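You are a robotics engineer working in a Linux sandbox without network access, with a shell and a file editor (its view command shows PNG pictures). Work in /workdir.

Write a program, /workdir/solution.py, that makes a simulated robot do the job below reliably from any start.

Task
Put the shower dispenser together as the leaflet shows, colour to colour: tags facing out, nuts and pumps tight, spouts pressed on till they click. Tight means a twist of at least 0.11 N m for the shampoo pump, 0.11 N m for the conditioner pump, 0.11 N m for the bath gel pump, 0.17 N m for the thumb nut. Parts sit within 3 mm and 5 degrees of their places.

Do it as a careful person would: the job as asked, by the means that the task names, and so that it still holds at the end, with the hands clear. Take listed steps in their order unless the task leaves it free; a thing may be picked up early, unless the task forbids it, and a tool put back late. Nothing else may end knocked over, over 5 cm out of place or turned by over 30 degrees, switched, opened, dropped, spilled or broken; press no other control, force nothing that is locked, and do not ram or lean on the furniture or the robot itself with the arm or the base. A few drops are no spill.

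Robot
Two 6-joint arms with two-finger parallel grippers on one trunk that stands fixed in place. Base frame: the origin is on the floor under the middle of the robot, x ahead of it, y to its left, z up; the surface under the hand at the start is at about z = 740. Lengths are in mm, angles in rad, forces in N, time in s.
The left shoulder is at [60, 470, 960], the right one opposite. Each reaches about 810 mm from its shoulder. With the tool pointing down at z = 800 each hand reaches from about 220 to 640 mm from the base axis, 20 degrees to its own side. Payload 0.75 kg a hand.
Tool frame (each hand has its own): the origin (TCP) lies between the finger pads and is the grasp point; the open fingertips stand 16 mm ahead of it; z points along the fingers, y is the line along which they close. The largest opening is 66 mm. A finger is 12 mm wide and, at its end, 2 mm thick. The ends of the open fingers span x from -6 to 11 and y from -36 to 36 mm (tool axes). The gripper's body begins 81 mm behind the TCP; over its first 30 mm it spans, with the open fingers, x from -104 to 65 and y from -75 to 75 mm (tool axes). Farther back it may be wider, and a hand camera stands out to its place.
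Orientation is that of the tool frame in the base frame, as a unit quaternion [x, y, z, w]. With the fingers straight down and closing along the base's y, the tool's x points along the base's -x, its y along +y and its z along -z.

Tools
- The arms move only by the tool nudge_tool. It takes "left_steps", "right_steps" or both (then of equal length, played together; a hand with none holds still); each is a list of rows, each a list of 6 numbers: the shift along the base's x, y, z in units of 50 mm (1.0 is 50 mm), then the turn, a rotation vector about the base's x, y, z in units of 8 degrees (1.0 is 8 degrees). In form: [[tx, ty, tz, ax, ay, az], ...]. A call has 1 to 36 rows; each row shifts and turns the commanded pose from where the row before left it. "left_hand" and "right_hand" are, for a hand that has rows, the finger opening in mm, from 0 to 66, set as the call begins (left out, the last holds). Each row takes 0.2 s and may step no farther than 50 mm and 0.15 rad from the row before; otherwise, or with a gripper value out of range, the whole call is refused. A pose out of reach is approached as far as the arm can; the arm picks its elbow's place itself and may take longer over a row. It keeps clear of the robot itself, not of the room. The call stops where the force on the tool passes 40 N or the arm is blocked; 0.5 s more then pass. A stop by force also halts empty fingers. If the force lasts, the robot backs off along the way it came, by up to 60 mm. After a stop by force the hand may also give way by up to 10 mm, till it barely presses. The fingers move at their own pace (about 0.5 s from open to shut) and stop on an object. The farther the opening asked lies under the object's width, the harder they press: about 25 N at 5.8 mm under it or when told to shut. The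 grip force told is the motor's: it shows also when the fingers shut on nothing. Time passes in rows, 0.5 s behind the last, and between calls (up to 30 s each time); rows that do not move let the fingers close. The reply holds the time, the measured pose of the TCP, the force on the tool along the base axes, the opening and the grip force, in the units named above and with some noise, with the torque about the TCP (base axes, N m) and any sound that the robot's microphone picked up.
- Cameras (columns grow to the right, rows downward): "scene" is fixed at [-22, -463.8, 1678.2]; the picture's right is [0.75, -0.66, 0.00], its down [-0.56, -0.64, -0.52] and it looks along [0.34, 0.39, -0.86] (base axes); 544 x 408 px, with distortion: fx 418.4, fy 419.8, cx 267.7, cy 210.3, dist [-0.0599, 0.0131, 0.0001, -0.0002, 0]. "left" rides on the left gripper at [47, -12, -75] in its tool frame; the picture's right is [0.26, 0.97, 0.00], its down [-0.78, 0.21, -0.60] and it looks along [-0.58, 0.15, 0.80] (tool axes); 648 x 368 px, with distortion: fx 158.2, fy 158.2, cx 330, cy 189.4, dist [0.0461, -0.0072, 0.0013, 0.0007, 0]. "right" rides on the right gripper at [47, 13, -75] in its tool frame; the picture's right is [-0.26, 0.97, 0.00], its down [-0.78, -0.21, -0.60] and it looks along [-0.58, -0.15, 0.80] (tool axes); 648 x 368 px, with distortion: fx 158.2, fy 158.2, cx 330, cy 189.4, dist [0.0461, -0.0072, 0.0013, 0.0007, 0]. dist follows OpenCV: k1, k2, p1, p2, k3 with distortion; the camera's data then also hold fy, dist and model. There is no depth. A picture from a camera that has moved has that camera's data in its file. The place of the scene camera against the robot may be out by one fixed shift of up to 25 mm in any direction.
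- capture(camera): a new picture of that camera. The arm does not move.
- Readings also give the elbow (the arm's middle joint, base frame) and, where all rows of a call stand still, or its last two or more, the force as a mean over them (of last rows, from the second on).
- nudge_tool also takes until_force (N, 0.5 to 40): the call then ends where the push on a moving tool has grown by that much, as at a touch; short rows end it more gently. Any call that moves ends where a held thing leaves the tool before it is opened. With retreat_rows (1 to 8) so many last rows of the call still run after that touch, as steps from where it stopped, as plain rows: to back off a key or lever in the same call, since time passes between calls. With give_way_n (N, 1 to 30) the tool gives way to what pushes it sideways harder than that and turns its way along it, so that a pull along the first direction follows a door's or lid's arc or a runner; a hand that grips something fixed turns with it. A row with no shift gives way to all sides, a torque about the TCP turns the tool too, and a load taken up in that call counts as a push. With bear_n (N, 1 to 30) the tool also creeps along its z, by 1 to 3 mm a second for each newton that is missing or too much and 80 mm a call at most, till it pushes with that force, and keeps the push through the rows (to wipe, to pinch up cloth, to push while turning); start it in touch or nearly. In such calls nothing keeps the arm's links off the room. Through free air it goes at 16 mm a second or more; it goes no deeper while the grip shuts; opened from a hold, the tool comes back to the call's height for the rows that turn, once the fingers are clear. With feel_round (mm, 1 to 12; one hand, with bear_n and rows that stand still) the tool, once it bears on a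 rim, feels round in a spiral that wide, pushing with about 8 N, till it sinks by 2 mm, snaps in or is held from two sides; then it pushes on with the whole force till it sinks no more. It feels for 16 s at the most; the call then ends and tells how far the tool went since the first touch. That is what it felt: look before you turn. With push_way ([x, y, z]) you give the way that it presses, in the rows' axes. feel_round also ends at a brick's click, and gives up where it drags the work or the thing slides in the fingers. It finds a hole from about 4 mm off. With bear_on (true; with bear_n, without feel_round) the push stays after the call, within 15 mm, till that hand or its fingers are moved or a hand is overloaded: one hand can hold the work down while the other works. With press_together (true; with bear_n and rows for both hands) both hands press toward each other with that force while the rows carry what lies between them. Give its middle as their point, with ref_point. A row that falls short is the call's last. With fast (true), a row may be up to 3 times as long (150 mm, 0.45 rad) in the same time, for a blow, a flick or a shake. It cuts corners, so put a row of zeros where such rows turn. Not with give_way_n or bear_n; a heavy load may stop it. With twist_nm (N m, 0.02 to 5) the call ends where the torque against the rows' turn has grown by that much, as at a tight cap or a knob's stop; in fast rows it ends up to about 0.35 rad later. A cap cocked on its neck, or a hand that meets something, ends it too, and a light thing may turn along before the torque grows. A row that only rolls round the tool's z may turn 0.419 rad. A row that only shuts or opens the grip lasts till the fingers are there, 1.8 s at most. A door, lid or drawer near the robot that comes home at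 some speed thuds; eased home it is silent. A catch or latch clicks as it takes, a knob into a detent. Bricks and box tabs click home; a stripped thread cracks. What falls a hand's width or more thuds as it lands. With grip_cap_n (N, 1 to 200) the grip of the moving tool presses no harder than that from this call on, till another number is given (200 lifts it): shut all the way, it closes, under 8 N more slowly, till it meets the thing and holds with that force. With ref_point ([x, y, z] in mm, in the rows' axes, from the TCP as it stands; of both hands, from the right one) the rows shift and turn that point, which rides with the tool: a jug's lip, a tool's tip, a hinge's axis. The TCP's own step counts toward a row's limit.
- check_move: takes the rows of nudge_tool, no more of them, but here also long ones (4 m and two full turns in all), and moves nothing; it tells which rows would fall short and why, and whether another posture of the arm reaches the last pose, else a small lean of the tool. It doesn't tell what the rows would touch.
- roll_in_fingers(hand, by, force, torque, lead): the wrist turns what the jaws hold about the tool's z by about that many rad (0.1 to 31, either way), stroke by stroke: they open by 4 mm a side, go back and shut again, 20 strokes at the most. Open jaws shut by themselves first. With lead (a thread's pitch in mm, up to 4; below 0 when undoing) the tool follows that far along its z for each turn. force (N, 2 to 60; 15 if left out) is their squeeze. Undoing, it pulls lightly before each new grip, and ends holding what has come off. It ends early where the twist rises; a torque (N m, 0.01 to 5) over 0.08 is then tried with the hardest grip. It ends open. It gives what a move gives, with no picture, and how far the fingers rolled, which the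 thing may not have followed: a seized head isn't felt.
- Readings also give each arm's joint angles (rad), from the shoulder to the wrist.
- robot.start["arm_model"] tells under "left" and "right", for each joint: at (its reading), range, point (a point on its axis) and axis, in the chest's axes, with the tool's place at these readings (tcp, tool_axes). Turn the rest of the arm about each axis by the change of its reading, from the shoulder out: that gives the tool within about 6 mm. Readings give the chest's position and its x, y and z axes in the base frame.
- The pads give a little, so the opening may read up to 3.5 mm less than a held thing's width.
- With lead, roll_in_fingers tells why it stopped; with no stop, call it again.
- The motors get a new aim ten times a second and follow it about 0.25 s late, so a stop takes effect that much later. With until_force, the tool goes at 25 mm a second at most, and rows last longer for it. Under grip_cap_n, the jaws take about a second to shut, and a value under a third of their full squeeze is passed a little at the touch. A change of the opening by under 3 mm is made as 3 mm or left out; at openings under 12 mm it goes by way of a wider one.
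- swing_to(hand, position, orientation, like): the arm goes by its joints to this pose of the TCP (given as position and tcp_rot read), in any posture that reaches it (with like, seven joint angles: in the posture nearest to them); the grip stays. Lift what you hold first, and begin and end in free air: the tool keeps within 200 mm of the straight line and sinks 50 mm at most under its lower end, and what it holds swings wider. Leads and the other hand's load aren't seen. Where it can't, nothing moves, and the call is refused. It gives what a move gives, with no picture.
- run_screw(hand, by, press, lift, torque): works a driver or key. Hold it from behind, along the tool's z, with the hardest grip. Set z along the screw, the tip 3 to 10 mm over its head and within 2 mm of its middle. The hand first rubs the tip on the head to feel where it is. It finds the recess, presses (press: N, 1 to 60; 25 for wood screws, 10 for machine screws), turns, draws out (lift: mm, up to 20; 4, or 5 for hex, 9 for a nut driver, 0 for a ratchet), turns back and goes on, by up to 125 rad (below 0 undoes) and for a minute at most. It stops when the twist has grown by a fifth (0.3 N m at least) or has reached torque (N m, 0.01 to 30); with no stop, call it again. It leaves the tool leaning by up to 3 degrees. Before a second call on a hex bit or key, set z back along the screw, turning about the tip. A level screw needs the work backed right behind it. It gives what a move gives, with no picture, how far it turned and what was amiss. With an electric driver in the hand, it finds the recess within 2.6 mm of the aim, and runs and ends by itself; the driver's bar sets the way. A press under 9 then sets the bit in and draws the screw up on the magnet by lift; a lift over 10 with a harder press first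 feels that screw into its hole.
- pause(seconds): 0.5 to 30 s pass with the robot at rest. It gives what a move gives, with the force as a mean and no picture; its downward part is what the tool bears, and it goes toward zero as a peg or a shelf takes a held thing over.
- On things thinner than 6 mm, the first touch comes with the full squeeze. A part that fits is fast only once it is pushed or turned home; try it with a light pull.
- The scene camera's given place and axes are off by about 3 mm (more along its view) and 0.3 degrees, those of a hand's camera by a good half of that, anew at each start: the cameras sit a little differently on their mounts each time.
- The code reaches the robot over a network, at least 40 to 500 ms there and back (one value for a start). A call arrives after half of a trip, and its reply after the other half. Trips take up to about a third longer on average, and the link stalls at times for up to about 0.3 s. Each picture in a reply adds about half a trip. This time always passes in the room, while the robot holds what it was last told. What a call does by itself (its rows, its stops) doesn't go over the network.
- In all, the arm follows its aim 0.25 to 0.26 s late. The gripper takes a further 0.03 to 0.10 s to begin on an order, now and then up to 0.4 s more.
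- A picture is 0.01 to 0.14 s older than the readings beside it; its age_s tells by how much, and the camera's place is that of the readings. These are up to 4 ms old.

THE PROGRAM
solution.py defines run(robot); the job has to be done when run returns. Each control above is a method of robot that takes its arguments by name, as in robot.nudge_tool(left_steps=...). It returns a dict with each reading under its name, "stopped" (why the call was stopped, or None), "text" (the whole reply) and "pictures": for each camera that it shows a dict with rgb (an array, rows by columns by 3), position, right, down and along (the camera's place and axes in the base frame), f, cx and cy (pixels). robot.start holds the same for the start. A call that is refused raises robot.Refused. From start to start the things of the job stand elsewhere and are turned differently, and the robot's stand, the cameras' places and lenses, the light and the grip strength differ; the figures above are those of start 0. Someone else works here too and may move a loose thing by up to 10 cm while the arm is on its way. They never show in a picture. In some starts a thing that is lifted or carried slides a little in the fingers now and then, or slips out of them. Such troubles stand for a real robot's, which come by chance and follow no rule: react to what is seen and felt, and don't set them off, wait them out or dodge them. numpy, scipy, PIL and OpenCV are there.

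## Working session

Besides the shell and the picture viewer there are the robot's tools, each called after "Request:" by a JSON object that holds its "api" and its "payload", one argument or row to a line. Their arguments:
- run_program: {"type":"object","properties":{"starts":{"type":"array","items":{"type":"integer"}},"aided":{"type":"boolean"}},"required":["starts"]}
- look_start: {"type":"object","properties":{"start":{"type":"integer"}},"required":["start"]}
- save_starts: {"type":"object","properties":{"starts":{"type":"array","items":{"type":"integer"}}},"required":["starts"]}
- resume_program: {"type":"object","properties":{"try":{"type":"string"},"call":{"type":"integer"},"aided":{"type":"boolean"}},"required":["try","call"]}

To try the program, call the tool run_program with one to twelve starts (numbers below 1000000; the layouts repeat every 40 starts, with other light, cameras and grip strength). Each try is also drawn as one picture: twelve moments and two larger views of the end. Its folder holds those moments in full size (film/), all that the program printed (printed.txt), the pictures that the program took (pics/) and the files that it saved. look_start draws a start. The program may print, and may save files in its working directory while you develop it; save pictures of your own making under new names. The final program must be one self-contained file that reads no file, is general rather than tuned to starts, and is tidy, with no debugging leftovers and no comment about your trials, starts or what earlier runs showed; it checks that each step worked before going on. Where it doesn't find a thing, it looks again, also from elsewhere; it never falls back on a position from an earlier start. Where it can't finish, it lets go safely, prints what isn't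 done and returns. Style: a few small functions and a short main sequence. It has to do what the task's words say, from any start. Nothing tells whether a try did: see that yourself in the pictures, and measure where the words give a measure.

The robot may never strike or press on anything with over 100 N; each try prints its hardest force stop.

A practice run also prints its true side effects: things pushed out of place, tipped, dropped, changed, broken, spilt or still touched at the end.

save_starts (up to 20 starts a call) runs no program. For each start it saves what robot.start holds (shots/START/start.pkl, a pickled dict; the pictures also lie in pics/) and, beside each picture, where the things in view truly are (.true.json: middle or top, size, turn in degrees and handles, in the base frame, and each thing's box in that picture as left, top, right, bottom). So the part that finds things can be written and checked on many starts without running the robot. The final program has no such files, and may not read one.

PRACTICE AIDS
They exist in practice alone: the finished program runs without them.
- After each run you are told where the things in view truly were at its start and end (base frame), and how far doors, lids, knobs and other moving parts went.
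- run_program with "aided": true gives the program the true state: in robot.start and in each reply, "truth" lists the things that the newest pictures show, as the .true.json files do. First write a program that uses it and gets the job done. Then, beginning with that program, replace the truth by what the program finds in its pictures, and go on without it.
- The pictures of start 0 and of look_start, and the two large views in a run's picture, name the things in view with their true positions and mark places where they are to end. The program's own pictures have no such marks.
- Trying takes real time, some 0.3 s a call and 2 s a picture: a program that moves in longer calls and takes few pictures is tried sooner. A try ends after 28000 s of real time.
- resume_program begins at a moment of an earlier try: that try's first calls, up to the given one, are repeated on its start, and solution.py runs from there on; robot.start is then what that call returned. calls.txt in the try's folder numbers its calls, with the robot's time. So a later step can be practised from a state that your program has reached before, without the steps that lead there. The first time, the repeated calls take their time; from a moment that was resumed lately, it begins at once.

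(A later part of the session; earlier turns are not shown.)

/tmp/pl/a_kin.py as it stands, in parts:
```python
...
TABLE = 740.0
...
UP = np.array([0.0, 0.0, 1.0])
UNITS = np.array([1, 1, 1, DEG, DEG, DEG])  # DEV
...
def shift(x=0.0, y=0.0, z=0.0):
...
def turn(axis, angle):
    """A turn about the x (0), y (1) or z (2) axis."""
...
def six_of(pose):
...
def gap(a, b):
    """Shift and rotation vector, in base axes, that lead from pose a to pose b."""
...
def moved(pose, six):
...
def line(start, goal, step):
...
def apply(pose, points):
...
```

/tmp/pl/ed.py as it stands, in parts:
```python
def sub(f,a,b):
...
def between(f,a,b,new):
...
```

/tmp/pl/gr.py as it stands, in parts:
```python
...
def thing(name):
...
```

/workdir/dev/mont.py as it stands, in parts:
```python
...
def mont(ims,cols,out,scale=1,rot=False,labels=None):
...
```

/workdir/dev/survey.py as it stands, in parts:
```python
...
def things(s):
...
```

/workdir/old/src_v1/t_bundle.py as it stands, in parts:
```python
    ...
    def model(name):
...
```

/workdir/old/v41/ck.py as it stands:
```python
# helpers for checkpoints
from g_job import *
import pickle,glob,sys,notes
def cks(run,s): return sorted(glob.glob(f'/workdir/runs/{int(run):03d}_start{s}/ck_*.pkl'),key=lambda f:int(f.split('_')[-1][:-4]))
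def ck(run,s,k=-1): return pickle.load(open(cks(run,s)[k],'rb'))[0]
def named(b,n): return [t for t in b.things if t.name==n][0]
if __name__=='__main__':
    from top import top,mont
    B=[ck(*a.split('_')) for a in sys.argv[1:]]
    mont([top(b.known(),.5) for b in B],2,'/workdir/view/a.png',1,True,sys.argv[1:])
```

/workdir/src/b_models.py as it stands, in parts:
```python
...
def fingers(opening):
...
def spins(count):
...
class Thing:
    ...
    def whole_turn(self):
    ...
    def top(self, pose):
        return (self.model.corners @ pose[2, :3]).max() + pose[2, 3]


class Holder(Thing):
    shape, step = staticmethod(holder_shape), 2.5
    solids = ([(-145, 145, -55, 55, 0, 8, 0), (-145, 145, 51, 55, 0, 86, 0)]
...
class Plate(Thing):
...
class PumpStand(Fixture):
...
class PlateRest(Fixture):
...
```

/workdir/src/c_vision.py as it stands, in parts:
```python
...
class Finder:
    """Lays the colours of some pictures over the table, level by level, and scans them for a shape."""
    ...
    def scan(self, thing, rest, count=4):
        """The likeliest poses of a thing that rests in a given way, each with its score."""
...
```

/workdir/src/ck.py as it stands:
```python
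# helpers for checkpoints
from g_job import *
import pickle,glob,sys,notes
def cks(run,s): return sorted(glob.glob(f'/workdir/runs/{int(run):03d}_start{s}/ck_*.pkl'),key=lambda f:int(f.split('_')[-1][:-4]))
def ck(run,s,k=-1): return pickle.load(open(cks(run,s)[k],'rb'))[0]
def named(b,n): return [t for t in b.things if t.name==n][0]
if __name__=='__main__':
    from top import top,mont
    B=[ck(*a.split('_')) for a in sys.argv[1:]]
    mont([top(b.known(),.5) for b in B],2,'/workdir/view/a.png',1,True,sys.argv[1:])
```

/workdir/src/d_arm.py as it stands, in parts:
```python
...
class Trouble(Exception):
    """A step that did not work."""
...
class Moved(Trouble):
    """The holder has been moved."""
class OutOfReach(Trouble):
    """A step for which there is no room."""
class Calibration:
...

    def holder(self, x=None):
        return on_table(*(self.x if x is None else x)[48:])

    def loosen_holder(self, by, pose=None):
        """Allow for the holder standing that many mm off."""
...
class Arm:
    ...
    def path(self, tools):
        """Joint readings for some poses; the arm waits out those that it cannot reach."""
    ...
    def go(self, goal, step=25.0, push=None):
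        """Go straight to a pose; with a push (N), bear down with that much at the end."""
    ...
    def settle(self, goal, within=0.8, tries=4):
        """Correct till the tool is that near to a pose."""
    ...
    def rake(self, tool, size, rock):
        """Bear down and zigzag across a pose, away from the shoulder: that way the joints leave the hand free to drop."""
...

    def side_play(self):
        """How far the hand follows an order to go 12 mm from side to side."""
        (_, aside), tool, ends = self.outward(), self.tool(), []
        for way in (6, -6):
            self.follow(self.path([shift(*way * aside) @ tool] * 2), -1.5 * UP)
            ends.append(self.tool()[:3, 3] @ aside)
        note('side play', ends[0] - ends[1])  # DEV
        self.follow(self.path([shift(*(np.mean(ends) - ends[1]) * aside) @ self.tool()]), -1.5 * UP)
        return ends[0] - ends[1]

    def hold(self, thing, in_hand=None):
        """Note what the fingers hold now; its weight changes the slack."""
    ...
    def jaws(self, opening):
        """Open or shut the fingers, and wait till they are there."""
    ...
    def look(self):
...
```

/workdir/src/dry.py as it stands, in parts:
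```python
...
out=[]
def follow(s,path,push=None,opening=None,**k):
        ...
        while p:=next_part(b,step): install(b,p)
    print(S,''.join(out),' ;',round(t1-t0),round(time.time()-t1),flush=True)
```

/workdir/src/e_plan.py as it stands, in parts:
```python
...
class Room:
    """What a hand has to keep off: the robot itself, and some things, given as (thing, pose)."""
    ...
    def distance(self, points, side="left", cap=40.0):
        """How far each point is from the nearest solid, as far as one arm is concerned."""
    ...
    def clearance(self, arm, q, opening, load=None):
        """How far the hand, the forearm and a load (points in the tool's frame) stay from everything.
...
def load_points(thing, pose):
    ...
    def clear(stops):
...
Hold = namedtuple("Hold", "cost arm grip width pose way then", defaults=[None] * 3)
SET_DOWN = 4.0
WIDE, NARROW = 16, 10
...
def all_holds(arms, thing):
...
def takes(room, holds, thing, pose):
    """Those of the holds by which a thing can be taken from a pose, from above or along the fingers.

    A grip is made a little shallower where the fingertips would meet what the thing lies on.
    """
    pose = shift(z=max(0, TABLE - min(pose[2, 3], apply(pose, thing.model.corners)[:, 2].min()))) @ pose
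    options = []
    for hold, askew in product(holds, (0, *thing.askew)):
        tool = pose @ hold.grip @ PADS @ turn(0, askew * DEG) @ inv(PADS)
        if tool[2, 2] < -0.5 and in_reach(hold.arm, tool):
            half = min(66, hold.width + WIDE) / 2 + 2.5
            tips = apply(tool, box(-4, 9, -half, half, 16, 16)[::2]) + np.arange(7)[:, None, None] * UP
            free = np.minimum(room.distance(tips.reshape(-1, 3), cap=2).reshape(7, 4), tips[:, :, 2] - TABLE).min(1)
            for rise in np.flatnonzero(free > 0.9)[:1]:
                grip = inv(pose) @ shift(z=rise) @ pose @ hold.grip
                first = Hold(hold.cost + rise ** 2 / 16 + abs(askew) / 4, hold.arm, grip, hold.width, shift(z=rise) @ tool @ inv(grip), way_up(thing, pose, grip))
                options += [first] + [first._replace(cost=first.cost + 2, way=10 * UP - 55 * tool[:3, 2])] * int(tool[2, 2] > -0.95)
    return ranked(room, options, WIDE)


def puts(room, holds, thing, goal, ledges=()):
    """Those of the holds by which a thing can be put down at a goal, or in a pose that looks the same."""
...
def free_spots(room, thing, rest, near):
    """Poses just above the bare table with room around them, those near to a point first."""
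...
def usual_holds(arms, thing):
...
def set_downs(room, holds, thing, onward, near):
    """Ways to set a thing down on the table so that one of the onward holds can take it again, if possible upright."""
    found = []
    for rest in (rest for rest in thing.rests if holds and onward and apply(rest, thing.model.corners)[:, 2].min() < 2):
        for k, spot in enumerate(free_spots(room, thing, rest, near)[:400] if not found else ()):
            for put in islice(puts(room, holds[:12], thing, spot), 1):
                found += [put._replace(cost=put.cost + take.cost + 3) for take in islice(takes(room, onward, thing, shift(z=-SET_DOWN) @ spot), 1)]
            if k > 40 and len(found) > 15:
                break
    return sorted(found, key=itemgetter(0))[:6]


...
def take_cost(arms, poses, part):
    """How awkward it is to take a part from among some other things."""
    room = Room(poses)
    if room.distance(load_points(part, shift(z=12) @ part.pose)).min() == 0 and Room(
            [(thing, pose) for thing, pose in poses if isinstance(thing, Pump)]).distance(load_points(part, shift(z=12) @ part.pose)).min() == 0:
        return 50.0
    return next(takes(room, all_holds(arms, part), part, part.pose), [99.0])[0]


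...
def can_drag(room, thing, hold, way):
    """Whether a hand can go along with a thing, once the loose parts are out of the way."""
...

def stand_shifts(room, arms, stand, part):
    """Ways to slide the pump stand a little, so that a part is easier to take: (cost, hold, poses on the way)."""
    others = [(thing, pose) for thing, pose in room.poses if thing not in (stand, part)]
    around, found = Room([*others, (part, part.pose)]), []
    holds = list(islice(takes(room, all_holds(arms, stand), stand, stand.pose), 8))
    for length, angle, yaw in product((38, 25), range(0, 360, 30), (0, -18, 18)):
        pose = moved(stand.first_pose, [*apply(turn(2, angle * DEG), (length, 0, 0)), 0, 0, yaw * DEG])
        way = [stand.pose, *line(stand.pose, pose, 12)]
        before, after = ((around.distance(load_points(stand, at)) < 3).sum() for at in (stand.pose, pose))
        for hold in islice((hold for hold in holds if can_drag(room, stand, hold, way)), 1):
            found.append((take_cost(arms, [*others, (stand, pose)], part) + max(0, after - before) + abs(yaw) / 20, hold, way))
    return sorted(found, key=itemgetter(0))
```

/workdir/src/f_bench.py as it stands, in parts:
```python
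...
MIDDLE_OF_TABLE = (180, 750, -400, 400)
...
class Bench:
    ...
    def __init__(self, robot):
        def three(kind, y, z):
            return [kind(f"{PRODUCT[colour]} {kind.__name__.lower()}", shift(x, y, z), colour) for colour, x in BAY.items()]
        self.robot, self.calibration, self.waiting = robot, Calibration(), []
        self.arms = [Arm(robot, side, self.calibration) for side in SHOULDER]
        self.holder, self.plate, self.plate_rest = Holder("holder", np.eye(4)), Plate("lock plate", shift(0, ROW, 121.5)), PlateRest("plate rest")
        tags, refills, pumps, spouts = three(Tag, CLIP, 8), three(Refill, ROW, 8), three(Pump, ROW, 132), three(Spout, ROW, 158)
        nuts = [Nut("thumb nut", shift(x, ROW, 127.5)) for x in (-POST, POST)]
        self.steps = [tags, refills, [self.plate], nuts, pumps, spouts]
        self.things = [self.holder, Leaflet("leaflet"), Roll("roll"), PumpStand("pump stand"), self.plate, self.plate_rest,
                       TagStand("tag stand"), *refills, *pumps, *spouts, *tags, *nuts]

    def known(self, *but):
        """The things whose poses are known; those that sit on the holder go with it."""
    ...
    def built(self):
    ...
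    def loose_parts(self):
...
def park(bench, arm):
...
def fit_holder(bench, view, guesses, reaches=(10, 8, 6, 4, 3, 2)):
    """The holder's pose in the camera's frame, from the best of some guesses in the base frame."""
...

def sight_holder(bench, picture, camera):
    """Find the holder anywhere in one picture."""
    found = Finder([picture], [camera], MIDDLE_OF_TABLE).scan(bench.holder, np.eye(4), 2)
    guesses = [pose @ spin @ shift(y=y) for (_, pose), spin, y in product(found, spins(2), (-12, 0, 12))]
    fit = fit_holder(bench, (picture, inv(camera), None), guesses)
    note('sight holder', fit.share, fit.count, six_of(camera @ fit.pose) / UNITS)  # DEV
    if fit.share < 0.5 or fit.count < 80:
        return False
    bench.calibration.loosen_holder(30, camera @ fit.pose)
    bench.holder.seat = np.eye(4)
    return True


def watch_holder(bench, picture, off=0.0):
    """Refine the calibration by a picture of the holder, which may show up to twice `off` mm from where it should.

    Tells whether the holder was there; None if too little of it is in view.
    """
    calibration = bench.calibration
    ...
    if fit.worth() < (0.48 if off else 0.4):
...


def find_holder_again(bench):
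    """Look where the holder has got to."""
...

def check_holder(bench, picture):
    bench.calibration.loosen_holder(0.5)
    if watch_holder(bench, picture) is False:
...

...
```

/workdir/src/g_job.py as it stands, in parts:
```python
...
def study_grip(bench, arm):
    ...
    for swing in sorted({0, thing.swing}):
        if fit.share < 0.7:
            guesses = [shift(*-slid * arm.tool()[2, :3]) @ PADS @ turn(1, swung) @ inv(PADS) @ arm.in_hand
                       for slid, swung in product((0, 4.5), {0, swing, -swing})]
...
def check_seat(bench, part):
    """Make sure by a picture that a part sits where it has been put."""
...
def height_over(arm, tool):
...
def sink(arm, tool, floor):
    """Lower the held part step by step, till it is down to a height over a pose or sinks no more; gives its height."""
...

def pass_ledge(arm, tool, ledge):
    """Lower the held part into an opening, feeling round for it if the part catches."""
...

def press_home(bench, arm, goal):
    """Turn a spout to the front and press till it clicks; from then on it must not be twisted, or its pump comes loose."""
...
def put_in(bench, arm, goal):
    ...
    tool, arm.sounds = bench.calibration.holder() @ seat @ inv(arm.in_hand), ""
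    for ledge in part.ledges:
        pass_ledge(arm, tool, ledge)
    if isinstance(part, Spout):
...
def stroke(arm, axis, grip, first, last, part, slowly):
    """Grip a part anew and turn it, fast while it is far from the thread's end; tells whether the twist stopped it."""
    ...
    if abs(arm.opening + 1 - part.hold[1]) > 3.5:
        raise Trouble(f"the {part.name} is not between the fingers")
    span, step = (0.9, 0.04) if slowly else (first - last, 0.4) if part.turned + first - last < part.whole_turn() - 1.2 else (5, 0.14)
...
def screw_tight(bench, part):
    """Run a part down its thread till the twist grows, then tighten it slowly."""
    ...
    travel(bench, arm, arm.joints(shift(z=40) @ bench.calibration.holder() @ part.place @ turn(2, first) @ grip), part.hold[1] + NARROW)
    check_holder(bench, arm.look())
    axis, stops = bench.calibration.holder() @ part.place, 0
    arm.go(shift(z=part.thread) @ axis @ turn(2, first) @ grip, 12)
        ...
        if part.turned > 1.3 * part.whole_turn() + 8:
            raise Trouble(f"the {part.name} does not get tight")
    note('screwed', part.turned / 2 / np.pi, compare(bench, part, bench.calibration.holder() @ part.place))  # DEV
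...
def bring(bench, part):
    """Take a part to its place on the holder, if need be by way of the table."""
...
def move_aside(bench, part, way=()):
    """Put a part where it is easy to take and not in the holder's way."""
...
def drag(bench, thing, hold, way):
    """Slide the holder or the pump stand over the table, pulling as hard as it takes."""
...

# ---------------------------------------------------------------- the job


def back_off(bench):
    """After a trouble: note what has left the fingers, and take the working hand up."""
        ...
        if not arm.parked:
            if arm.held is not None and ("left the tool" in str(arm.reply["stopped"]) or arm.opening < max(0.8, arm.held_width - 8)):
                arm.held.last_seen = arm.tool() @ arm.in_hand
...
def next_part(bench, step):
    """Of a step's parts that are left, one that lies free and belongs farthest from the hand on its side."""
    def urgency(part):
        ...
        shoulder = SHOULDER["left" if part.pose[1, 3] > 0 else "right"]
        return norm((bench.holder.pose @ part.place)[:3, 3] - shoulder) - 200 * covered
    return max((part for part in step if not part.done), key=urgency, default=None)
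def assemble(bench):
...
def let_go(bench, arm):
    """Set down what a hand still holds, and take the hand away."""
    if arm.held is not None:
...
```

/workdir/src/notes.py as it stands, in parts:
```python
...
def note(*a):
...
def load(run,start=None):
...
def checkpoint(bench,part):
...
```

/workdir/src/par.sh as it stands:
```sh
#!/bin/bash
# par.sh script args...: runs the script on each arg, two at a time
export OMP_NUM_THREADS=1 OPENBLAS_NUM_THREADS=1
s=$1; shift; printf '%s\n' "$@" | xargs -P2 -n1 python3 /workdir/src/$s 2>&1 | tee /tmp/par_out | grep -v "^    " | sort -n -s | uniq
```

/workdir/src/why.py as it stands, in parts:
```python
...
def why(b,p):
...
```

View /workdir/start0/pics/000_scene.png

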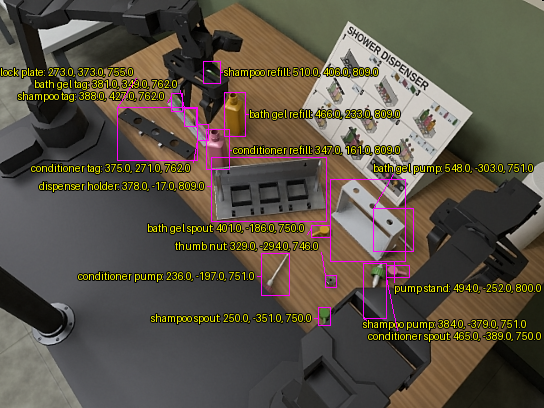

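```bash
cd /workdir/src; cp -r ../src ../old/v42; cat > e.py <<'E'
from ed import *
# holder: also try it one bay to each side
between('f_bench.py','def sight_holder','def watch_holder','''def sight_holder(bench, picture, camera):
    """Find the holder anywhere in one picture. It looks much the same one bay to either side, so that is tried too."""
    found, view = Finder([picture], [camera], MIDDLE_OF_TABLE).scan(bench.holder, np.eye(4), 2), (picture, inv(camera), None)
    fit = fit_holder(bench, view, [pose @ spin @ shift(y=y) for (_, pose), spin, y in product(found, spins(2), (-12, 0, 12))])
    fit = fit_holder(bench, view, [camera @ fit.pose @ shift(x) for x in BAY.values()])
    note('sight holder', fit.share, fit.count, six_of(camera @ fit.pose) / UNITS)  # DEV
    if fit.share < 0.6 or fit.count < 80:
        return False
    bench.calibration.loosen_holder(30, camera @ fit.pose)
    bench.holder.seat = np.eye(4)
    return True


''')
sub('f_bench.py','''def check_holder(bench, picture):
    bench.calibration.loosen_holder(0.5)''','''def check_holder(bench, picture, crept=0.5):
    bench.calibration.loosen_holder(crept)''')
between('d_arm.py','    def side_play','    def hold','')
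between('g_job.py','def pass_ledge','def press_home','''def gauge(arm, tool, ledge):
    """Touch the stud with the nut off its middle; gives the tool pose at the height that this shows to be right."""
    beside = shift(*6 * tool[:2, 1]) @ tool
    arm.go(shift(z=ledge + 9) @ beside, 15)
    arm.settle(shift(z=ledge + 8) @ beside)
    height = sink(arm, beside, ledge - 9)
    if abs(height - ledge) > 8:
        raise Trouble(f"the {arm.held.name} does not meet its stud")
    arm.go(shift(z=height + 7) @ beside, 5)
    return shift(z=height - ledge) @ tool


def pass_ledge(arm, tool, ledge):
    """Lower the held part into an opening, feeling round for it if the part catches."""
    part, floor = arm.held, max(0, ledge - 30)
    arm.go(shift(z=ledge + 6) @ tool, 15)
    arm.settle(shift(z=ledge + 5.5) @ tool, 0.7)
    arm.go(shift(z=ledge - 2) @ tool, 3, 0)
    height = sink(arm, tool, floor - 5)
    for size, rock in ((0.7, 0), (1, 0.7), (1.3, 2.5), (0.7, 1.5), (1.7, 0), (0, 0)):
        if height < -4:
            break
        if height < min(floor + 7, ledge - 2) and (floor or norm(gap(tool, arm.tool())[:2]) < 7):
            return
        if size:
            arm.rake(shift(z=height_over(arm, tool) - 0.5) @ tool, size * part.feel, rock / part.model.corners[:, 0].max())
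            dropped = height_over(arm, tool) < height - 1.5
            note('raked', size, gap(tool, arm.tool()) / UNITS)  # DEV
            height = sink(arm, shift(*gap(tool, arm.tool())[:2] * dropped) @ tool, floor - 5)
    if not (isinstance(part, Pump) and height < ledge + 7 < 20):
        raise Trouble(f"the {part.name} does not go in")


''')
sub('g_job.py','''    for ledge in part.ledges:
        pass_ledge(arm, tool, ledge)''','''    for ledge in part.ledges:
        pass_ledge(arm, gauge(arm, tool, ledge) if isinstance(part, Nut) else tool, ledge)''')
sub('g_job.py','''        if fit.share < 0.7:
            guesses''','''        if fit.share < 0.7 and not isinstance(thing, Nut):
            guesses''')
between('g_job.py','''    check_holder(bench, arm.look())
    axis, stops''','''    note('screwed\'''','''    check_holder(bench, arm.look())
    arm.go(shift(z=part.thread) @ bench.calibration.holder() @ part.place @ turn(2, first) @ grip, 12)
    strokes = stops = 0
    while stops < 2 or stops < 5 and part.turned < part.whole_turn() - 2:
        part.seat = shift(z=0.6 * part.thread * max(0, 1 - part.turned / part.whole_turn())) @ part.place
        tight = stroke(arm, bench.calibration.holder() @ part.seat, grip, first, last, part, stops > 0)
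        strokes, stops = strokes + 1, (stops + 1) * tight
        if part.turned > 1.3 * part.whole_turn() + 8:
            raise Trouble(f"the {part.name} does not get tight")
        if strokes % 3 == 0:
            check_holder(bench, arm.look(), 1.5)
''')
sub('g_job.py','''        raise Trouble(f"the {part.name} is not between the fingers")''','''        raise Moved(f"the {part.name} is not between the fingers")''')
between('g_job.py','def back_off','def next_part','''def back_off(bench):
    """After a trouble: note what has left the fingers, and take the working hand out, upward or along the fingers."""
    for arm in bench.arms:
        if not arm.parked:
            if arm.held is not None and ("left the tool" in str(arm.reply["stopped"]) or arm.opening < max(0.8, arm.held_width - 8)):
                arm.held.last_seen = arm.tool() @ arm.in_hand
                arm.hold(None)
            if arm.held is None:
                arm.jaws(min(66, arm.opening + NARROW))
            room, tool = bench.room(), arm.tool()
            rise = (45 if arm.held is None else max(arm.held.ledges) + 25) - max(0, tool[2, 3] - TABLE - 150)
            paths = [arm.path([shift(*way * k) @ tool for k in np.arange(0, max(1, rise), 8)]) for way in (UP, 0.2 * UP - tool[:3, 2])]
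            free = [min(room.clearance(arm, q, arm.opening) for q in path[len(path) // 2:]) for path in paths]
            arm.follow(paths[int(free[0] < min(2, free[1]))])


def persist(bench, work, *what):
    """Do a piece of work, and after a trouble try it again from where things stand."""
    for attempts_left in range(5, -1, -1):
        try:
            return work(bench, *what)
        except Trouble as trouble:
            note('TROUBLE', trouble)  # DEV
            checkpoint(bench, None)  # DEV
            bench.waiting.clear()
            back_off(bench)
            if not attempts_left:
                raise
            if isinstance(trouble, Moved):
                find_holder_again(bench)


def install(bench, part):
    if part.seat is None:
        bring(bench, part)
    if not isinstance(part, Spout):
        check_seat(bench, part)
    if part.thread:
        screw_tight(bench, part)
    part.done = True


''')
between('g_job.py','def assemble','def run','''def assemble(bench):
    checkpoint(bench, bench.holder)  # DEV
    with suppress(OutOfReach):
        persist(bench, make_room)
    for step in bench.steps:
        while part := next_part(bench, step):
            checkpoint(bench, part)  # DEV
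            persist(bench, install, part)


def let_go(bench, arm):
    """Set down what a hand still holds, and take the hand away."""
    if arm.held is not None:
        move_aside(bench, arm.held)
    park(bench, arm)


''')
sub('g_job.py','''once it is full."""
''','''once it is full."""
    if bench.built() != (bench.holder,): return  # DEV
''')
sub('a_kin.py','from functools','from contextlib import suppress\nfrom functools')
between('e_plan.py','def take_cost','def dragged','''def covered(poses, part):
    """Whether one of some things lies on a part."""
    return Room(poses).distance(load_points(part, shift(z=12) @ part.pose)).min() == 0


def take_cost(arms, poses, part):
    """How awkward it is to take a part from among some other things."""
    if covered([(thing, pose) for thing, pose in poses if isinstance(thing, Pump)], part):
        return 50.0
    return next(takes(Room(poses), all_holds(arms, part), part, part.pose), [99.0])[0]


''')
sub('g_job.py','''        covered = bench.room(part).distance(load_points(part, shift(z=12) @ part.pose)).min() == 0
''','')
sub('g_job.py','200 * covered','200 * covered(bench.room(part).poses, part)')
E
python3 e.py; echo '{}' > cfg.json; (./par.sh dry.py $(seq 0 39) > /tmp/dry_all.txt 2>&1 &) ; sleep 570; cat /tmp/par_out
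```

```text
1  HOLD(364,-13,93) | !!no hand can move the lock plate cPuRt8> sPuR6 bSpR12 sSpR6  ; 6 28
0  | bTaL3/32 bPuRt10> sPuR7 cPuR8> cPuL8  ; 4 36
2  | sReL3/40 lPlL6> lPlL7 bPuR7 sSpR5/32 cSpR7  ; 4 20
3  cPuR2> | bReL3/32 cReR3/40 sPuR7 bPuR6 bSpR4/32  ; 8 19
5  | !!no hand can move the thumb nut sPuRt13> sSpR13/40 bSpR7  ; 4 27
4  | !!no hand can move the thumb nut PUMP(572,-218,90) cPuRt14> sSpR2> cSpR5/32  ; 4 53
6  HOLD(423,-68,-56) | bTaL1> bReL4/48 tNuR8/40 PUMP(499,-304,75)  ; 5 43
7  !!no hand can move the thumb nut | bReL3/40 !!no hand can move the shampoo pump bPuRt10> sSpR5/32  ; 16 32
8  cPuR12> | lPlL7 tNuL6/32 bPuR8 sSpR6/32 cSpR4/32  ; 8 19
10  | !!no hand can move the thumb nut !!no hand can move the bath gel spout sPuL6 sSpR4> bSpR8/40  ; 4 20
9  HOLD(446,31,83) | sTaL1> bPuR6 PUMP(514,-295,95) sPuR7  ; 4 35
12  cReL1> HOLD(411,115,43) | !!no hand can move the thumb nut bPuR1> cPuR7 bSpR8> cSpR6/40 sSpR11  ; 7 24
11  HOLD(414,48,-89) PUMP(557,-231,90) sPuRt17> !!no hand can move the thumb nut | tNuR7/48 !!no hand can move the thumb nut cPuL7  ; 18 17
13  sSpL3> HOLD(389,107,-179) | PUMP(525,-264,92) !!no hand can move the thumb nut bPuR9 cSpR5/40 bSpR17  ; 9 22
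14  | tNuL8/40 sPuRt12> cPuR8 bPuR7 PUMP(449,-268,72) sSpR2> cSpR5>  ; 3 49
15  HOLD(382,182,-96) !!no hand can move the thumb nut | sPuR3> bPuR7 sSpR3>  ; 18 30
16  !!no hand can move the thumb nut | bTaL4/40 bReL10/56 [tNu36:1.6] sPuRt11> [cPu36:1.8] [bPu36:1.0] sSpR2> cSpL5/32 bSpL2> bSpR5/40  ; 3 32
17  sSpR2> HOLD(399,-22,-92) | bTaL6/40 cTaL10 bReL3/32 tNuR5/32 sPuR6  ; 14 17
18  HOLD(445,225,-79) | sTaL2> lPlL7> lPlL7 sPuR3> cPuL10 cSpR4>  ; 5 37
19  cReL1> bReL1> sPuL1> !!no hand can move the thumb nut | bTaL1> bReL1> bReR3/48 cReL3/40 lPlL5/40 !!no hand can move the thumb nut [tNu30:2.1] [cPu36:1.3] [bPu36:1.6] [sPu24:2.1] cSpR7/40 bSpR4/40  ; 15 25
20  | tNuR8/48 bPuR4> cPuR7> bSpR5/40  ; 4 33
21  HOLD(383,9,-98) | tNuR5/40 bPuR3> cSpR9/48  ; 6 29
22  cPuR2> | !!no hand can move the lock plate tNuL8 sPuR8 sSpR7/48 cSpR2>  ; 11 30
23  | bTaL3> cTaL4> lPlL7> lPlL7 bPuRt10>  ; 5 33
24  | bTaL2> bReL4/48 cPuR13 bPuR5> sSpR5>  ; 4 38
25  cPuR4> !!no hand can move the thumb nut | bTaL4/48 bReL2> cReL3/40 sReL7> lPlL4/32 !!no hand can move the thumb nut tNuR5/32 PUMP(558,-269,108) sPuRt14> [sPu24:2.4] [cPu36:1.6] [bPu36:2.1] sSpL12/32 cSpR4> cSpL5/40 !!no hand can move the bath gel spout  ; 8 49
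26  HOLD(496,88,1) | bTaL4/40 cTaL7 tNuL5/32 [tNu36:1.3] [bPu30:1.8] sPuR7> bSpR2> cSpR7/48 sSpR13/32  ; 5 36
27  HOLD(456,86,-1) | tNuL5/32 [tNu36:1.8] [bPu24:2.4] sPuR11 cSpR5/40 sSpR6  ; 5 21
28  | bReL3/32 tNuR5/32 bPuR6 sSpR6/32  ; 4 19
```

```bash
cd /workdir/src; sleep 200; tail -11 /tmp/par_out; export OMP_NUM_THREADS=1; cat > /tmp/w.py <<'E'
import sys;sys.path.insert(0,'/workdir/src')
from why import *
for s in (5,4,10,12,13):
    b=pickle.load(open(f'/tmp/fail_{s}_tNu.pkl','rb'))[0]
    for p in b.steps[3]:
        if p.seat is None and p.pose is not None: why(b,p)
E
python3 /tmp/w.py
```

```text
27  HOLD(456,86,-1) | tNuL5/32 [tNu36:1.8] [bPu24:2.4] sPuR11 cSpR5/40 sSpR6  ; 5 21
28  | bReL3/32 tNuR5/32 bPuR6 sSpR6/32  ; 4 19
29  cSpR5> !!no hand can move the thumb nut | bTaL1> cTaL1> !!no hand can move the shampoo tag bReL1> bReR3/40 cReL2> cReR2/32 !!no hand can move the shampoo refill !!no hand can move the lock plate tNuL10/48 [tNu42:1.3] [tNu24:2.4] [sPu42:0.8] [cPu36:1.3] [bPu30:2.1] sSpR7/48 cSpR4/40 bSpR9  ; 11 27
30  HOLD(436,51,-118) | lPlL8/40 !!no hand can move the thumb nut sPuR8> sSpR3> cSpR7/48  ; 5 33
31  HOLD(420,57,15) | sReL8> tNuR7/48 [tNu30:2.4] PUMP(610,-251,102) !!no hand can move the conditioner pump bSpL10/48  ; 6 32
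32  sSpR2> HOLD(374,-71,173) HOLD(414,35,-153) HOLD(422,62,-150) | !!no hand can move the thumb nut sSpR2> cSpR5/32  ; 19 23
34  HOLD(392,-16,-143) HOLD(366,-19,-139) | bReL3/32 tNuR5/32 sPuR8> cPuR7 bPuRt10> sSpR4>  ; 8 35
33  cReL3> HOLD(415,131,-106) cPuL3> | sTaL4/32 PUMP(512,-207,91) sPuR6> sSpR2> cSpR2> bSpR7>  ; 17 54
35  HOLD(413,-54,132) | sTaL3> sReL3/40 cPuR9 sPuR11  ; 5 20
36  | bReL3/32 sReL3/40 lPlL6> lPlL7 tNuR5/32 sSpR5> cSpR11  ; 3 21
37  HOLD(412,19,-90) | sReR3/40 tNuR5/40 bPuR10 sSpR6/40  ; 5 16
thumb nut [ 596. -186.  740.    0.    0.  124.] takes 31 [('r', 24, np.float64(2.9)), ('r', 24, np.float64(3.0)), ('r', 24, np.float64(3.3))] puts [('l', np.float64(0.5)), ('l', np.float64(0.5)), ('l', np.float64(0.5))] 0.8
thumb nut [ 338. -176.  740.   -0.   -0. -142.] takes 426 [('r', 24, np.float64(1.6)), ('r', 24, np.float64(1.7)), ('r', 24, np.float64(1.7))] puts [('r', np.float64(0.4)), ('r', np.float64(0.4)), ('r', np.float64(0.4))] 1.6
   right 24 2.1 [389. -68. 874.] way [ 0.  0. 39.] free [np.float64(30.0), np.float64(30.0)] True True 0.2
   right 24 2.1 [389. -68. 874.] way [ 0.  0. 39.] free [np.float64(30.0), np.float64(30.0)] True True 0.2
   right 24 2.2 [389. -68. 874.] way [ 0.  0. 39.] free [np.float64(28.3), np.float64(30.0)] True True 0.1
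   right 24 2.2 [389. -68. 874.] way [ 0.  0. 39.] free [np.float64(30.0), np.float64(30.0)] True True 0.2
   right 24 2.2 [389. -68. 874.] way [ 0.  0. 39.] free [np.float64(28.3), np.float64(30.0)] True True 0.2
   right 24 2.2 [389. -68. 874.] way [ 0.  0. 39.] free [np.float64(30.0), np.float64(30.0)] True True 0.2
thumb nut [ 434. -139.  740.   -0.   -0.  -93.] takes 269 [('r', 24, np.float64(1.6)), ('r', 24, np.float64(1.8)), ('r', 24, np.float64(1.8))] puts [('l', np.float64(0.5)), ('l', np.float64(0.5)), ('l', np.float64(0.5))] 1.2
thumb nut [351. -95. 740.   0.   0. 170.] takes 560 [('r', 24, np.float64(1.7)), ('r', 24, np.float64(1.7)), ('r', 24, np.float64(1.8))] puts [('r', np.float64(0.6)), ('r', np.float64(0.6)), ('r', np.float64(0.6))] 1.8
   right 24 2.5 [435. -40. 874.] way [ 0.  0. 38.] free [np.float64(29.2), np.float64(30.0)] True True 0.2
   right 24 2.6 [435. -40. 874.] way [ 0.  0. 38.] free [np.float64(29.2), np.float64(30.0)] True True 0.2
   right 24 2.6 [435. -40. 874.] way [ 0.  0. 38.] free [np.float64(29.2), np.float64(30.0)] True True 0.2
   right 24 2.6 [435. -40. 874.] way [ 0.  0. 38.] free [np.float64(11.9), np.float64(30.0)] True True 0.2
   right 24 2.6 [435. -40. 874.] way [ 0.  0. 38.] free [np.float64(17.4), np.float64(30.0)] True True 0.2
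   right 24 2.6 [435. -40. 874.] way [ 0.  0. 38.] free [np.float64(30.0), np.float64(30.0)] True True 0.3
thumb nut [494. -34. 740.   0.   0. 157.] takes 8 [('r', 24, np.float64(5.0)), ('r', 24, np.float64(5.3)), ('r', 24, np.float64(7.0))] puts [('l', np.float64(0.4)), ('l', np.float64(0.4)), ('l', np.float64(0.4))] 0.8
thumb nut [ 356. -200.  740.    0.    0.  161.] takes 396 [('r', 24, np.float64(1.6)), ('r', 24, np.float64(1.7)), ('r', 24, np.float64(1.8))] puts [('r', np.float64(0.5)), ('r', np.float64(0.5)), ('r', np.float64(0.5))] 1.4
   right 24 2.1 [ 395. -110.  874.] way [ 0.  0. 39.] free [np.float64(23.9), np.float64(30.0)] True True 0.2
   right 24 2.1 [ 395. -110.  874.] way [ 0.  0. 39.] free [np.float64(23.9), np.float64(30.0)] True True 0.1
   right 24 2.2 [ 395. -110.  874.] way [ 0.  0. 39.] free [np.float64(23.9), np.float64(30.0)] True True 0.1
   right 24 2.2 [ 395. -110.  874.] way [ 0.  0. 39.] free [np.float64(23.9), np.float64(30.0)] True True 0.1
   right 24 2.2 [ 395. -110.  874.] way [ 0.  0. 39.] free [np.float64(23.9), np.float64(30.0)] True True 0.1
   right 24 2.2 [ 395. -110.  874.] way [ 0.  0. 39.] free [np.float64(23.9), np.float64(30.0)] True True 0.1
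thumb nut [ 360. -441.  740.    0.    0.  -30.] takes 597 [('r', 24, np.float64(1.6)), ('r', 24, np.float64(1.6)), ('r', 24, np.float64(1.7))] puts [('r', np.float64(0.4)), ('r', np.float64(0.4)), ('r', np.float64(0.4))] 0.9
   right 24 2.5 [314.  31. 874.] way [ 0.  0. 38.] free [np.float64(30.0), np.float64(30.0)] True True 0.2
   right 24 2.5 [314.  31. 874.] way [ 0.  0. 38.] free [np.float64(30.0), np.float64(30.0)] True True 0.1
   right 24 2.5 [314.  31. 874.] way [ 0.  0. 38.] free [np.float64(30.0), np.float64(30.0)] True True 0.2
   right 24 2.5 [314.  31. 874.] way [ 0.  0. 38.] free [np.float64(30.0), np.float64(30.0)] True True 0.1
   right 24 2.5 [314.  31. 874.] way [ 0.  0. 38.] free [np.float64(30.0), np.float64(30.0)] True True 0.2
   right 24 2.5 [314.  31. 874.] way [ 0.  0. 38.] free [np.float64(30.0), np.float64(30.0)] True True 0.1
thumb nut [ 507. -444.  740.    0.    0.  -37.] takes 343 [('r', 24, np.float64(2.1)), ('r', 24, np.float64(2.1)), ('r', 24, np.float64(2.1))] puts [('l', np.float64(0.5)), ('l', np.float64(0.5)), ('l', np.float64(0.5))] 0.8
thumb nut [ 609.  -95.  740.   -0.   -0. -128.] takes 4 [('r', 24, np.float64(8.2)), ('r', 24, np.float64(8.5)), ('r', 24, np.float64(10.2))] puts [('l', np.float64(0.6)), ('l', np.float64(0.6)), ('l', np.float64(0.6))] 0.2
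thumb nut [ 404.  -38.  740.   -0.   -0. -107.] takes 453 [('r', 24, np.float64(1.6)), ('r', 24, np.float64(1.6)), ('r', 24, np.float64(1.7))] puts [('l', np.float64(0.5)), ('l', np.float64(0.5)), ('l', np.float64(0.5))] 1.1
   right 24 2.8 [261. 100. 874.] way [ 0.  0. 37.] free [np.float64(30.0), np.float64(30.0)] True True 0.1
   right 24 2.8 [261. 100. 874.] way [ 0.  0. 37.] free [np.float64(30.0), np.float64(30.0)] True True 0.1
   right 24 2.9 [261. 100. 874.] way [ 0.  0. 37.] free [np.float64(30.0), np.float64(30.0)] True True 0.1
   right 24 2.9 [261. 100. 874.] way [ 0.  0. 37.] free [np.float64(30.0), np.float64(30.0)] True True 0.1
   right 24 2.9 [261. 100. 874.] way [ 0.  0. 37.] free [np.float64(30.0), np.float64(30.0)] True True 0.1
   right 24 2.9 [261. 100. 874.] way [ 0.  0. 37.] free [np.float64(30.0), np.float64(30.0)] True True 0.1
```

```bash
cd /workdir/src; cat > e.py <<'E'
from ed import *
sub('b_models.py','''        return (self.model.corners @ pose[2, :3]).max() + pose[2, 3]
''','''        return (self.model.corners @ pose[2, :3]).max() + pose[2, 3]

    def bottom(self, pose):
        return (self.model.corners @ pose[2, :3]).min(initial=0) + pose[2, 3]
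''')
sub('e_plan.py','min(pose[2, 3], apply(pose, thing.model.corners)[:, 2].min())','thing.bottom(pose)')
sub('e_plan.py','apply(rest, thing.model.corners)[:, 2].min() < 2','thing.bottom(rest) < 2')
E
python3 e.py; tail -2 /tmp/par_out; export OMP_NUM_THREADS=1; cat > /tmp/w.py <<'E'
import sys;sys.path.insert(0,'/workdir/src')
from why import *
from top import top,mont
ims=[]
for a in sys.argv[1:]:
    s,k=a.split('_');b=pickle.load(open(f'/tmp/fail_{a}.pkl','rb'))[0];ims.append(top(b.known(),.42))
    for p in b.loose_parts():
        if p.name[0]+type(p).__name__[:2]==k: print(s,end=' ');why(b,p)
mont(ims,3,'/workdir/view/a.png',1,True,sys.argv[1:])
E
python3 /tmp/w.py 1_lPl 22_lPl 7_sPu 10_bSp 25_bSp 31_cPu | sed 's/np.float64//g'
```

```text
38  sPuR1> !!no hand can move the thumb nut | bReL2/32 sPuR8 bPuR14 cSpR6 !!no hand can move the shampoo spout PUMP(588,-276,75) bSpR12  ; 24 31
39  | bReL2/32 PUMP(533,-242,80) sPuR3> sSpR4> cSpR9  ; 4 51
1 lock plate [206. 250. 752.  -0.  -0. -94.] takes 22 [('l', 50, (5.1)), ('l', 50, (5.2)), ('l', 50, (5.2))] puts [('l', (0.7)), ('l', (0.7)), ('r', (0.7))] 0.2
22 lock plate [200. 290. 752.   0.   0. -88.] takes 15 [('l', 50, (5.2)), ('l', 50, (5.2)), ('l', 50, (5.4))] puts [('l', (0.7)), ('l', (0.7)), ('l', (0.9))] 0.1
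7 shampoo pump [492.48 -29.22 759.29  55.64  72.19 -59.65] takes 0 [] puts [('l', (0.8)), ('l', (0.8)), ('l', (0.8))] 1.2Traceback (most recent call last):
  File "/tmp/w.py", line 6, in <module>
    s,k=a.split('_');b=pickle.load(open(f'/tmp/fail_{a}.pkl','rb'))[0];ims.append(top(b.known(),.42))
                                   ~~~~^^^^^^^^^^^^^^^^^^^^^^^^^^^
FileNotFoundError: [Errno 2] No such file or directory: '/tmp/fail_10_bSp.pkl'
```

View /workdir/view/a.png

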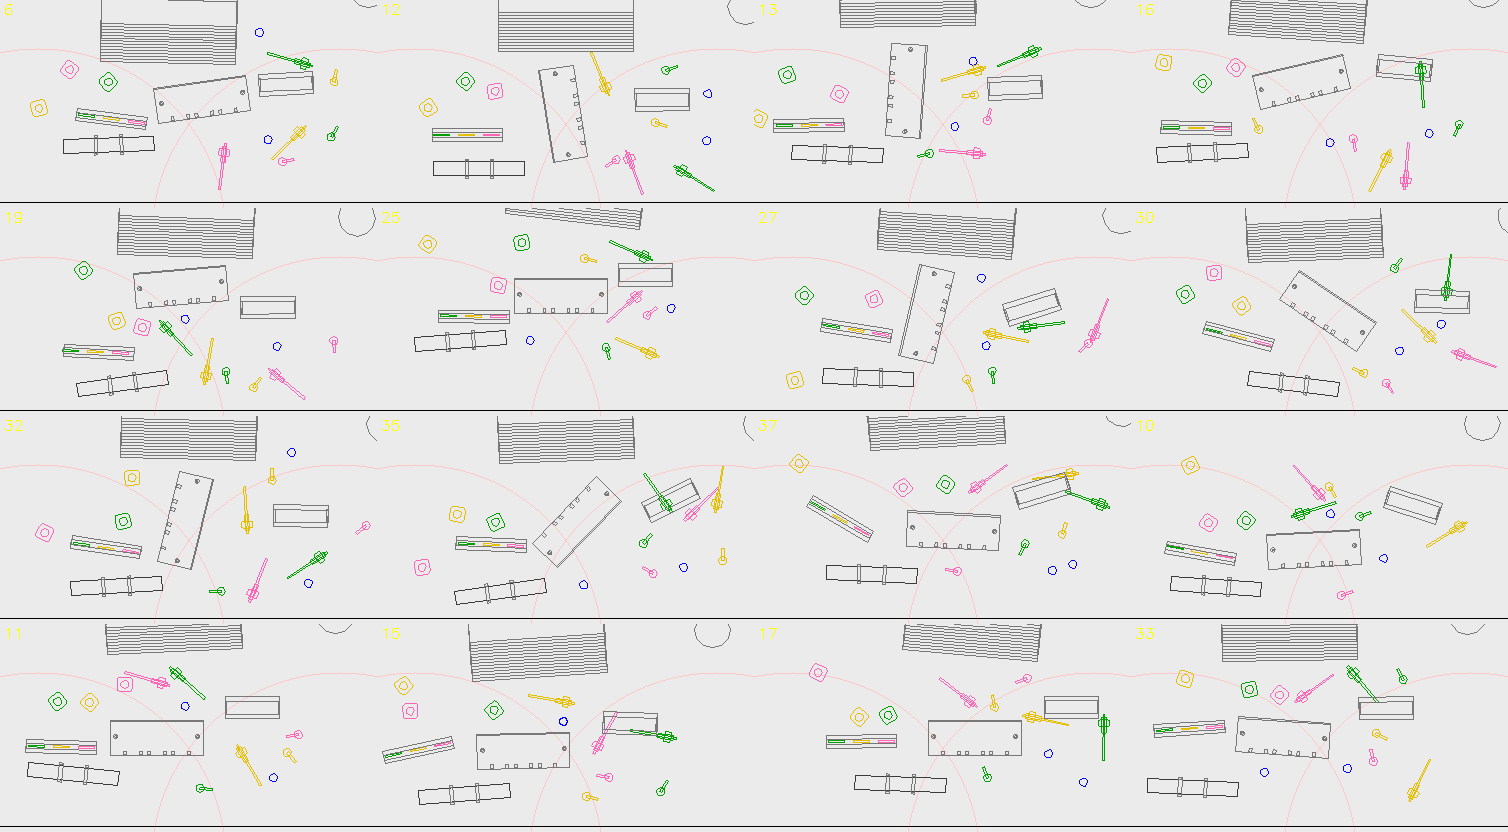

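```bash
cd /workdir/src; export OMP_NUM_THREADS=1; ls /tmp/fail_* | tr '\n' ' ' | sed 's#/tmp/fail_##g;s/.pkl//g'; cat > /tmp/w2.py <<'E'
import sys;sys.path.insert(0,'/workdir/src')
from why import *
for s in (1,22):
    b=pickle.load(open(f'/tmp/fail_{s}_lPl.pkl','rb'))[0];p=b.plate;room=b.room(p);G=b.calibration.holder()@p.place
    tk=list(takes(room,all_holds(b.arms,p),p,p.pose))
    onward=[put for hold in usual_holds(b.arms,p) for put in islice(puts(room,[hold],p,G,p.ledges),1)]
    sp=free_spots(room,p,p.rests[1],(250,0))
    A=[bool(list(islice(puts(room,tk[:12],p,x),1))) for x in sp];B=[bool(list(islice(takes(room,onward,p,shift(z=-4)@x),1))) for x in sp];A2=[bool(list(islice(puts(room,tk,p,x),1))) for x in sp]
    print(s,len(onward),len(sp),sum(A),sum(A2),sum(B),[(k,(six_of(x)/UNITS)[[0,1,5]].round()) for k,(x,a,c) in enumerate(zip(sp,A,B)) if a][:12])
E
python3 /tmp/w2.py;python3 /tmp/w.py 1_lPl 22_lPl 7_sPu 25_bSp 31_cPu 38_sSp| sed 's/np.float64//g' | tail -3
```

```text
10_cPu 10_tNu 11_room 11_tNu 12_tNu 13_tNu 15_room 16_room 19_room 19_tNu 1_lPl 22_lPl 25_bSp 25_room 25_tNu 29_lPl 29_room 29_sRe 29_sTa 30_tNu 31_cPu 32_tNu 38_room 38_sSp 4_tNu 5_tNu 7_room 7_sPu 1 44 221 0 164 206 []
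22 34 149 0 0 99 []
25 bath gel spout [641.92 -58.33 740.     0.     0.   -13.  ] takes 0 [] puts [('r', (1.3)), ('r', (1.5)), ('r', (1.5))] 0.1
31 conditioner pump [ 721.76 -224.03  757.14  -37.31   81.34   38.71] takes 0 [] puts [('l', (0.6)), ('l', (0.6)), ('l', (0.6))] 0.6
38 shampoo spout [522.86   4.61 740.     0.     0.    14.  ] takes 0 [] puts [('l', (0.5)), ('l', (0.7)), ('l', (0.8))] 0.5
```

View /workdir/view/a.png

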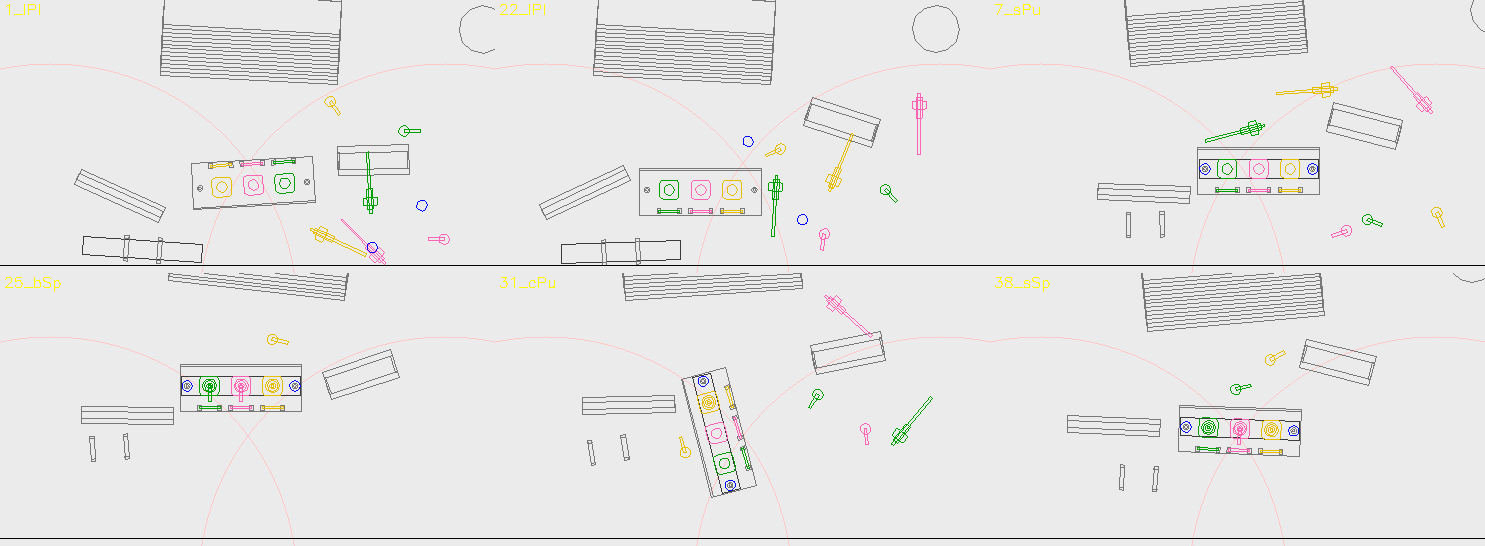

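```bash
cd /workdir/src; cat > e.py <<'E'
from ed import *
sub('e_plan.py','SET_DOWN = 4.0','SET_DOWN = 6.5')
between('e_plan.py','def stand_shifts',None,'''def slides(room, arms, stand, goals):
    """For those of some poses to which a hand can slide the pump stand: (hold, poses on the way)."""
    holds = list(islice(takes(room, all_holds(arms, stand), stand, stand.pose), 12))
    for way in ([stand.pose, *line(stand.pose, goal, 12)] for goal in goals):
        yield from islice(((hold, way) for hold in holds if can_drag(room, stand, hold, way)), 1)


def stand_shifts(room, arms, stand, part):
    """Ways to slide the pump stand aside, so that a part is easier to take: (cost, hold, poses on the way)."""
    others = [(thing, pose) for thing, pose in room.poses if thing not in (stand, part)]
    around, found = Room([*others, (part, part.pose)]), []
    goals = [moved(stand.first_pose, [*apply(turn(2, angle * DEG), (length, 0, 0)), 0, 0, yaw * DEG])
             for (length, yaw), angle in product(((35, 0), (35, 18), (35, -18), (75, 0), (120, 0)), range(0, 360, 30))]
    for hold, way in slides(room, arms, stand, goals):
        touches = [(around.distance(load_points(stand, pose)) < 4).sum() for pose in way]
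        cost = max(touches) - touches[0] + norm(gap(stand.first_pose, way[-1]) * [1, 1, 0, 0, 0, 100]) / 20
        found.append((take_cost(arms, [*others, (stand, way[-1])], part) + cost, hold, way))
    return sorted(found, key=itemgetter(0))
''')
sub('f_bench.py','''        self.holder, self.plate, self.plate_rest = Holder("holder", np.eye(4)), Plate("lock plate", shift(0, ROW, 121.5)), PlateRest("plate rest")
''','''        self.holder, self.plate = Holder("holder", np.eye(4)), Plate("lock plate", shift(0, ROW, 121.5))
        self.stand, self.plate_rest = PumpStand("pump stand"), PlateRest("plate rest")
''')
sub('f_bench.py','PumpStand("pump stand"), self.plate,','self.stand, self.plate,')
sub('g_job.py','''# ---------------------------------------------------------------- the job
''','''def put_stand_back(bench):
    stand = bench.stand
    if stand.first_pose is not None and norm(gap(stand.pose, stand.first_pose)[:2]) > 15:
        for hold, way in slides(bench.room(), bench.arms, stand, [stand.first_pose]):
            return drag(bench, stand, hold, way)
        raise OutOfReach("no hand can put the pump stand back")


# ---------------------------------------------------------------- the job
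''')
sub('g_job.py','''            persist(bench, install, part)
''','''            persist(bench, install, part)
    persist(bench, put_stand_back)
''')
sub('dry.py','''    print(S,''','''    try: g_job.put_stand_back(b)
    except Trouble as t: out.append(f' !!{t}')
    print(S,''')
E
python3 e.py; rm /tmp/fail_*; timeout 570 ./par.sh dry.py 1 22 4 5 7 10 11 12 13 15 16 19 25 29 31 32 38
```

```text
1  HOLD(364,-13,93) | lPlL6> lPlL7 cPuRt8> sPuR6 bSpR12 sSpR6  ; 6 27
4  | tNuR3> PUMP(604,-237,90) cPuRt11> sSpR2> cSpR5/32 PUMP(539,-199,90)  ; 3 54
5  | tNuR6> sPuRt13> sSpR13/40 bSpR7  ; 4 35
7  tNuR3> HOLD(345,-54,-100) sPuR3> | bReL2/32 bPuRt11> bPuL6  ; 34 29
10  | tNuR10> !!no hand can move the bath gel spout sPuL6 sSpR4> bSpR8/40  ; 4 30
11  HOLD(414,48,-89) PUMP(556,-229,90) sPuRt17> tNuL16> | tNuR7/48 cPuL7 PUMP(538,-198,90)  ; 35 21
12  cReL1> HOLD(411,115,43) | tNuR4> bPuR1> cPuR7 bSpR8> cSpR6/40 sSpR11  ; 9 35
13  sSpL3> HOLD(389,107,-179) | PUMP(525,-261,92) tNuR15> bPuR10 cSpR5/40 bSpR2> PUMP(525,-226,92)  ; 10 36
15  HOLD(382,182,-96) tNuL4> | sPuR3> bPuR7 sSpR3>  ; 31 33
16  tNuR3> HOLD(426,13,-68) | bReL3/32 tNuR5/40 sPuRt11> bSpL7> sSpR7/40  ; 20 32
19  cReL1> bReL1> sPuL1> tNuL4> HOLD(518,138,-98) HOLD(483,171,-107) | tNuR3> cPuR2> cSpR2> bSpR6/48  ; 33 39
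22  cPuR2> | lPlL6> lPlL6 tNuL8 sPuR8 sSpR7/48 cSpR2>  ; 10 30
25  cPuR4> tNuL3> HOLD(433,-25,-54) HOLD(393,16,-59) !!no hand can move the bath gel spout | sReL7> tNuL5/40 tNuR5/32 PUMP(526,-287,90) sSpR5/32 cSpR4> !!no hand can move the bath gel spout PUMP(591,-250,90)  ; 27 35
29  cSpR5> tNuR3> tNuR3> HOLD(466,29,-99) HOLD(448,46,-104) | bReL2/32 tNuR3> sPuR6 cPuR6 sSpR2> cSpR5/32  ; 43 31
31  HOLD(420,57,15) | sReL8> tNuR7/48 [tNu30:2.4] PUMP(554,-284,102) cPuRt9> bSpL10/48 !!no hand can put the pump stand back  ; 5 34
32  sSpR2> HOLD(374,-71,173) HOLD(414,35,-153) HOLD(422,62,-150) | tNuR5> sSpR2> cSpR5/32  ; 18 32
38  sPuR1> tNuR3> HOLD(380,11,-102) sSpR5> | cTaL6/48 tNuR5/40 sSpR5/32 bSpR20  ; 42 20
```

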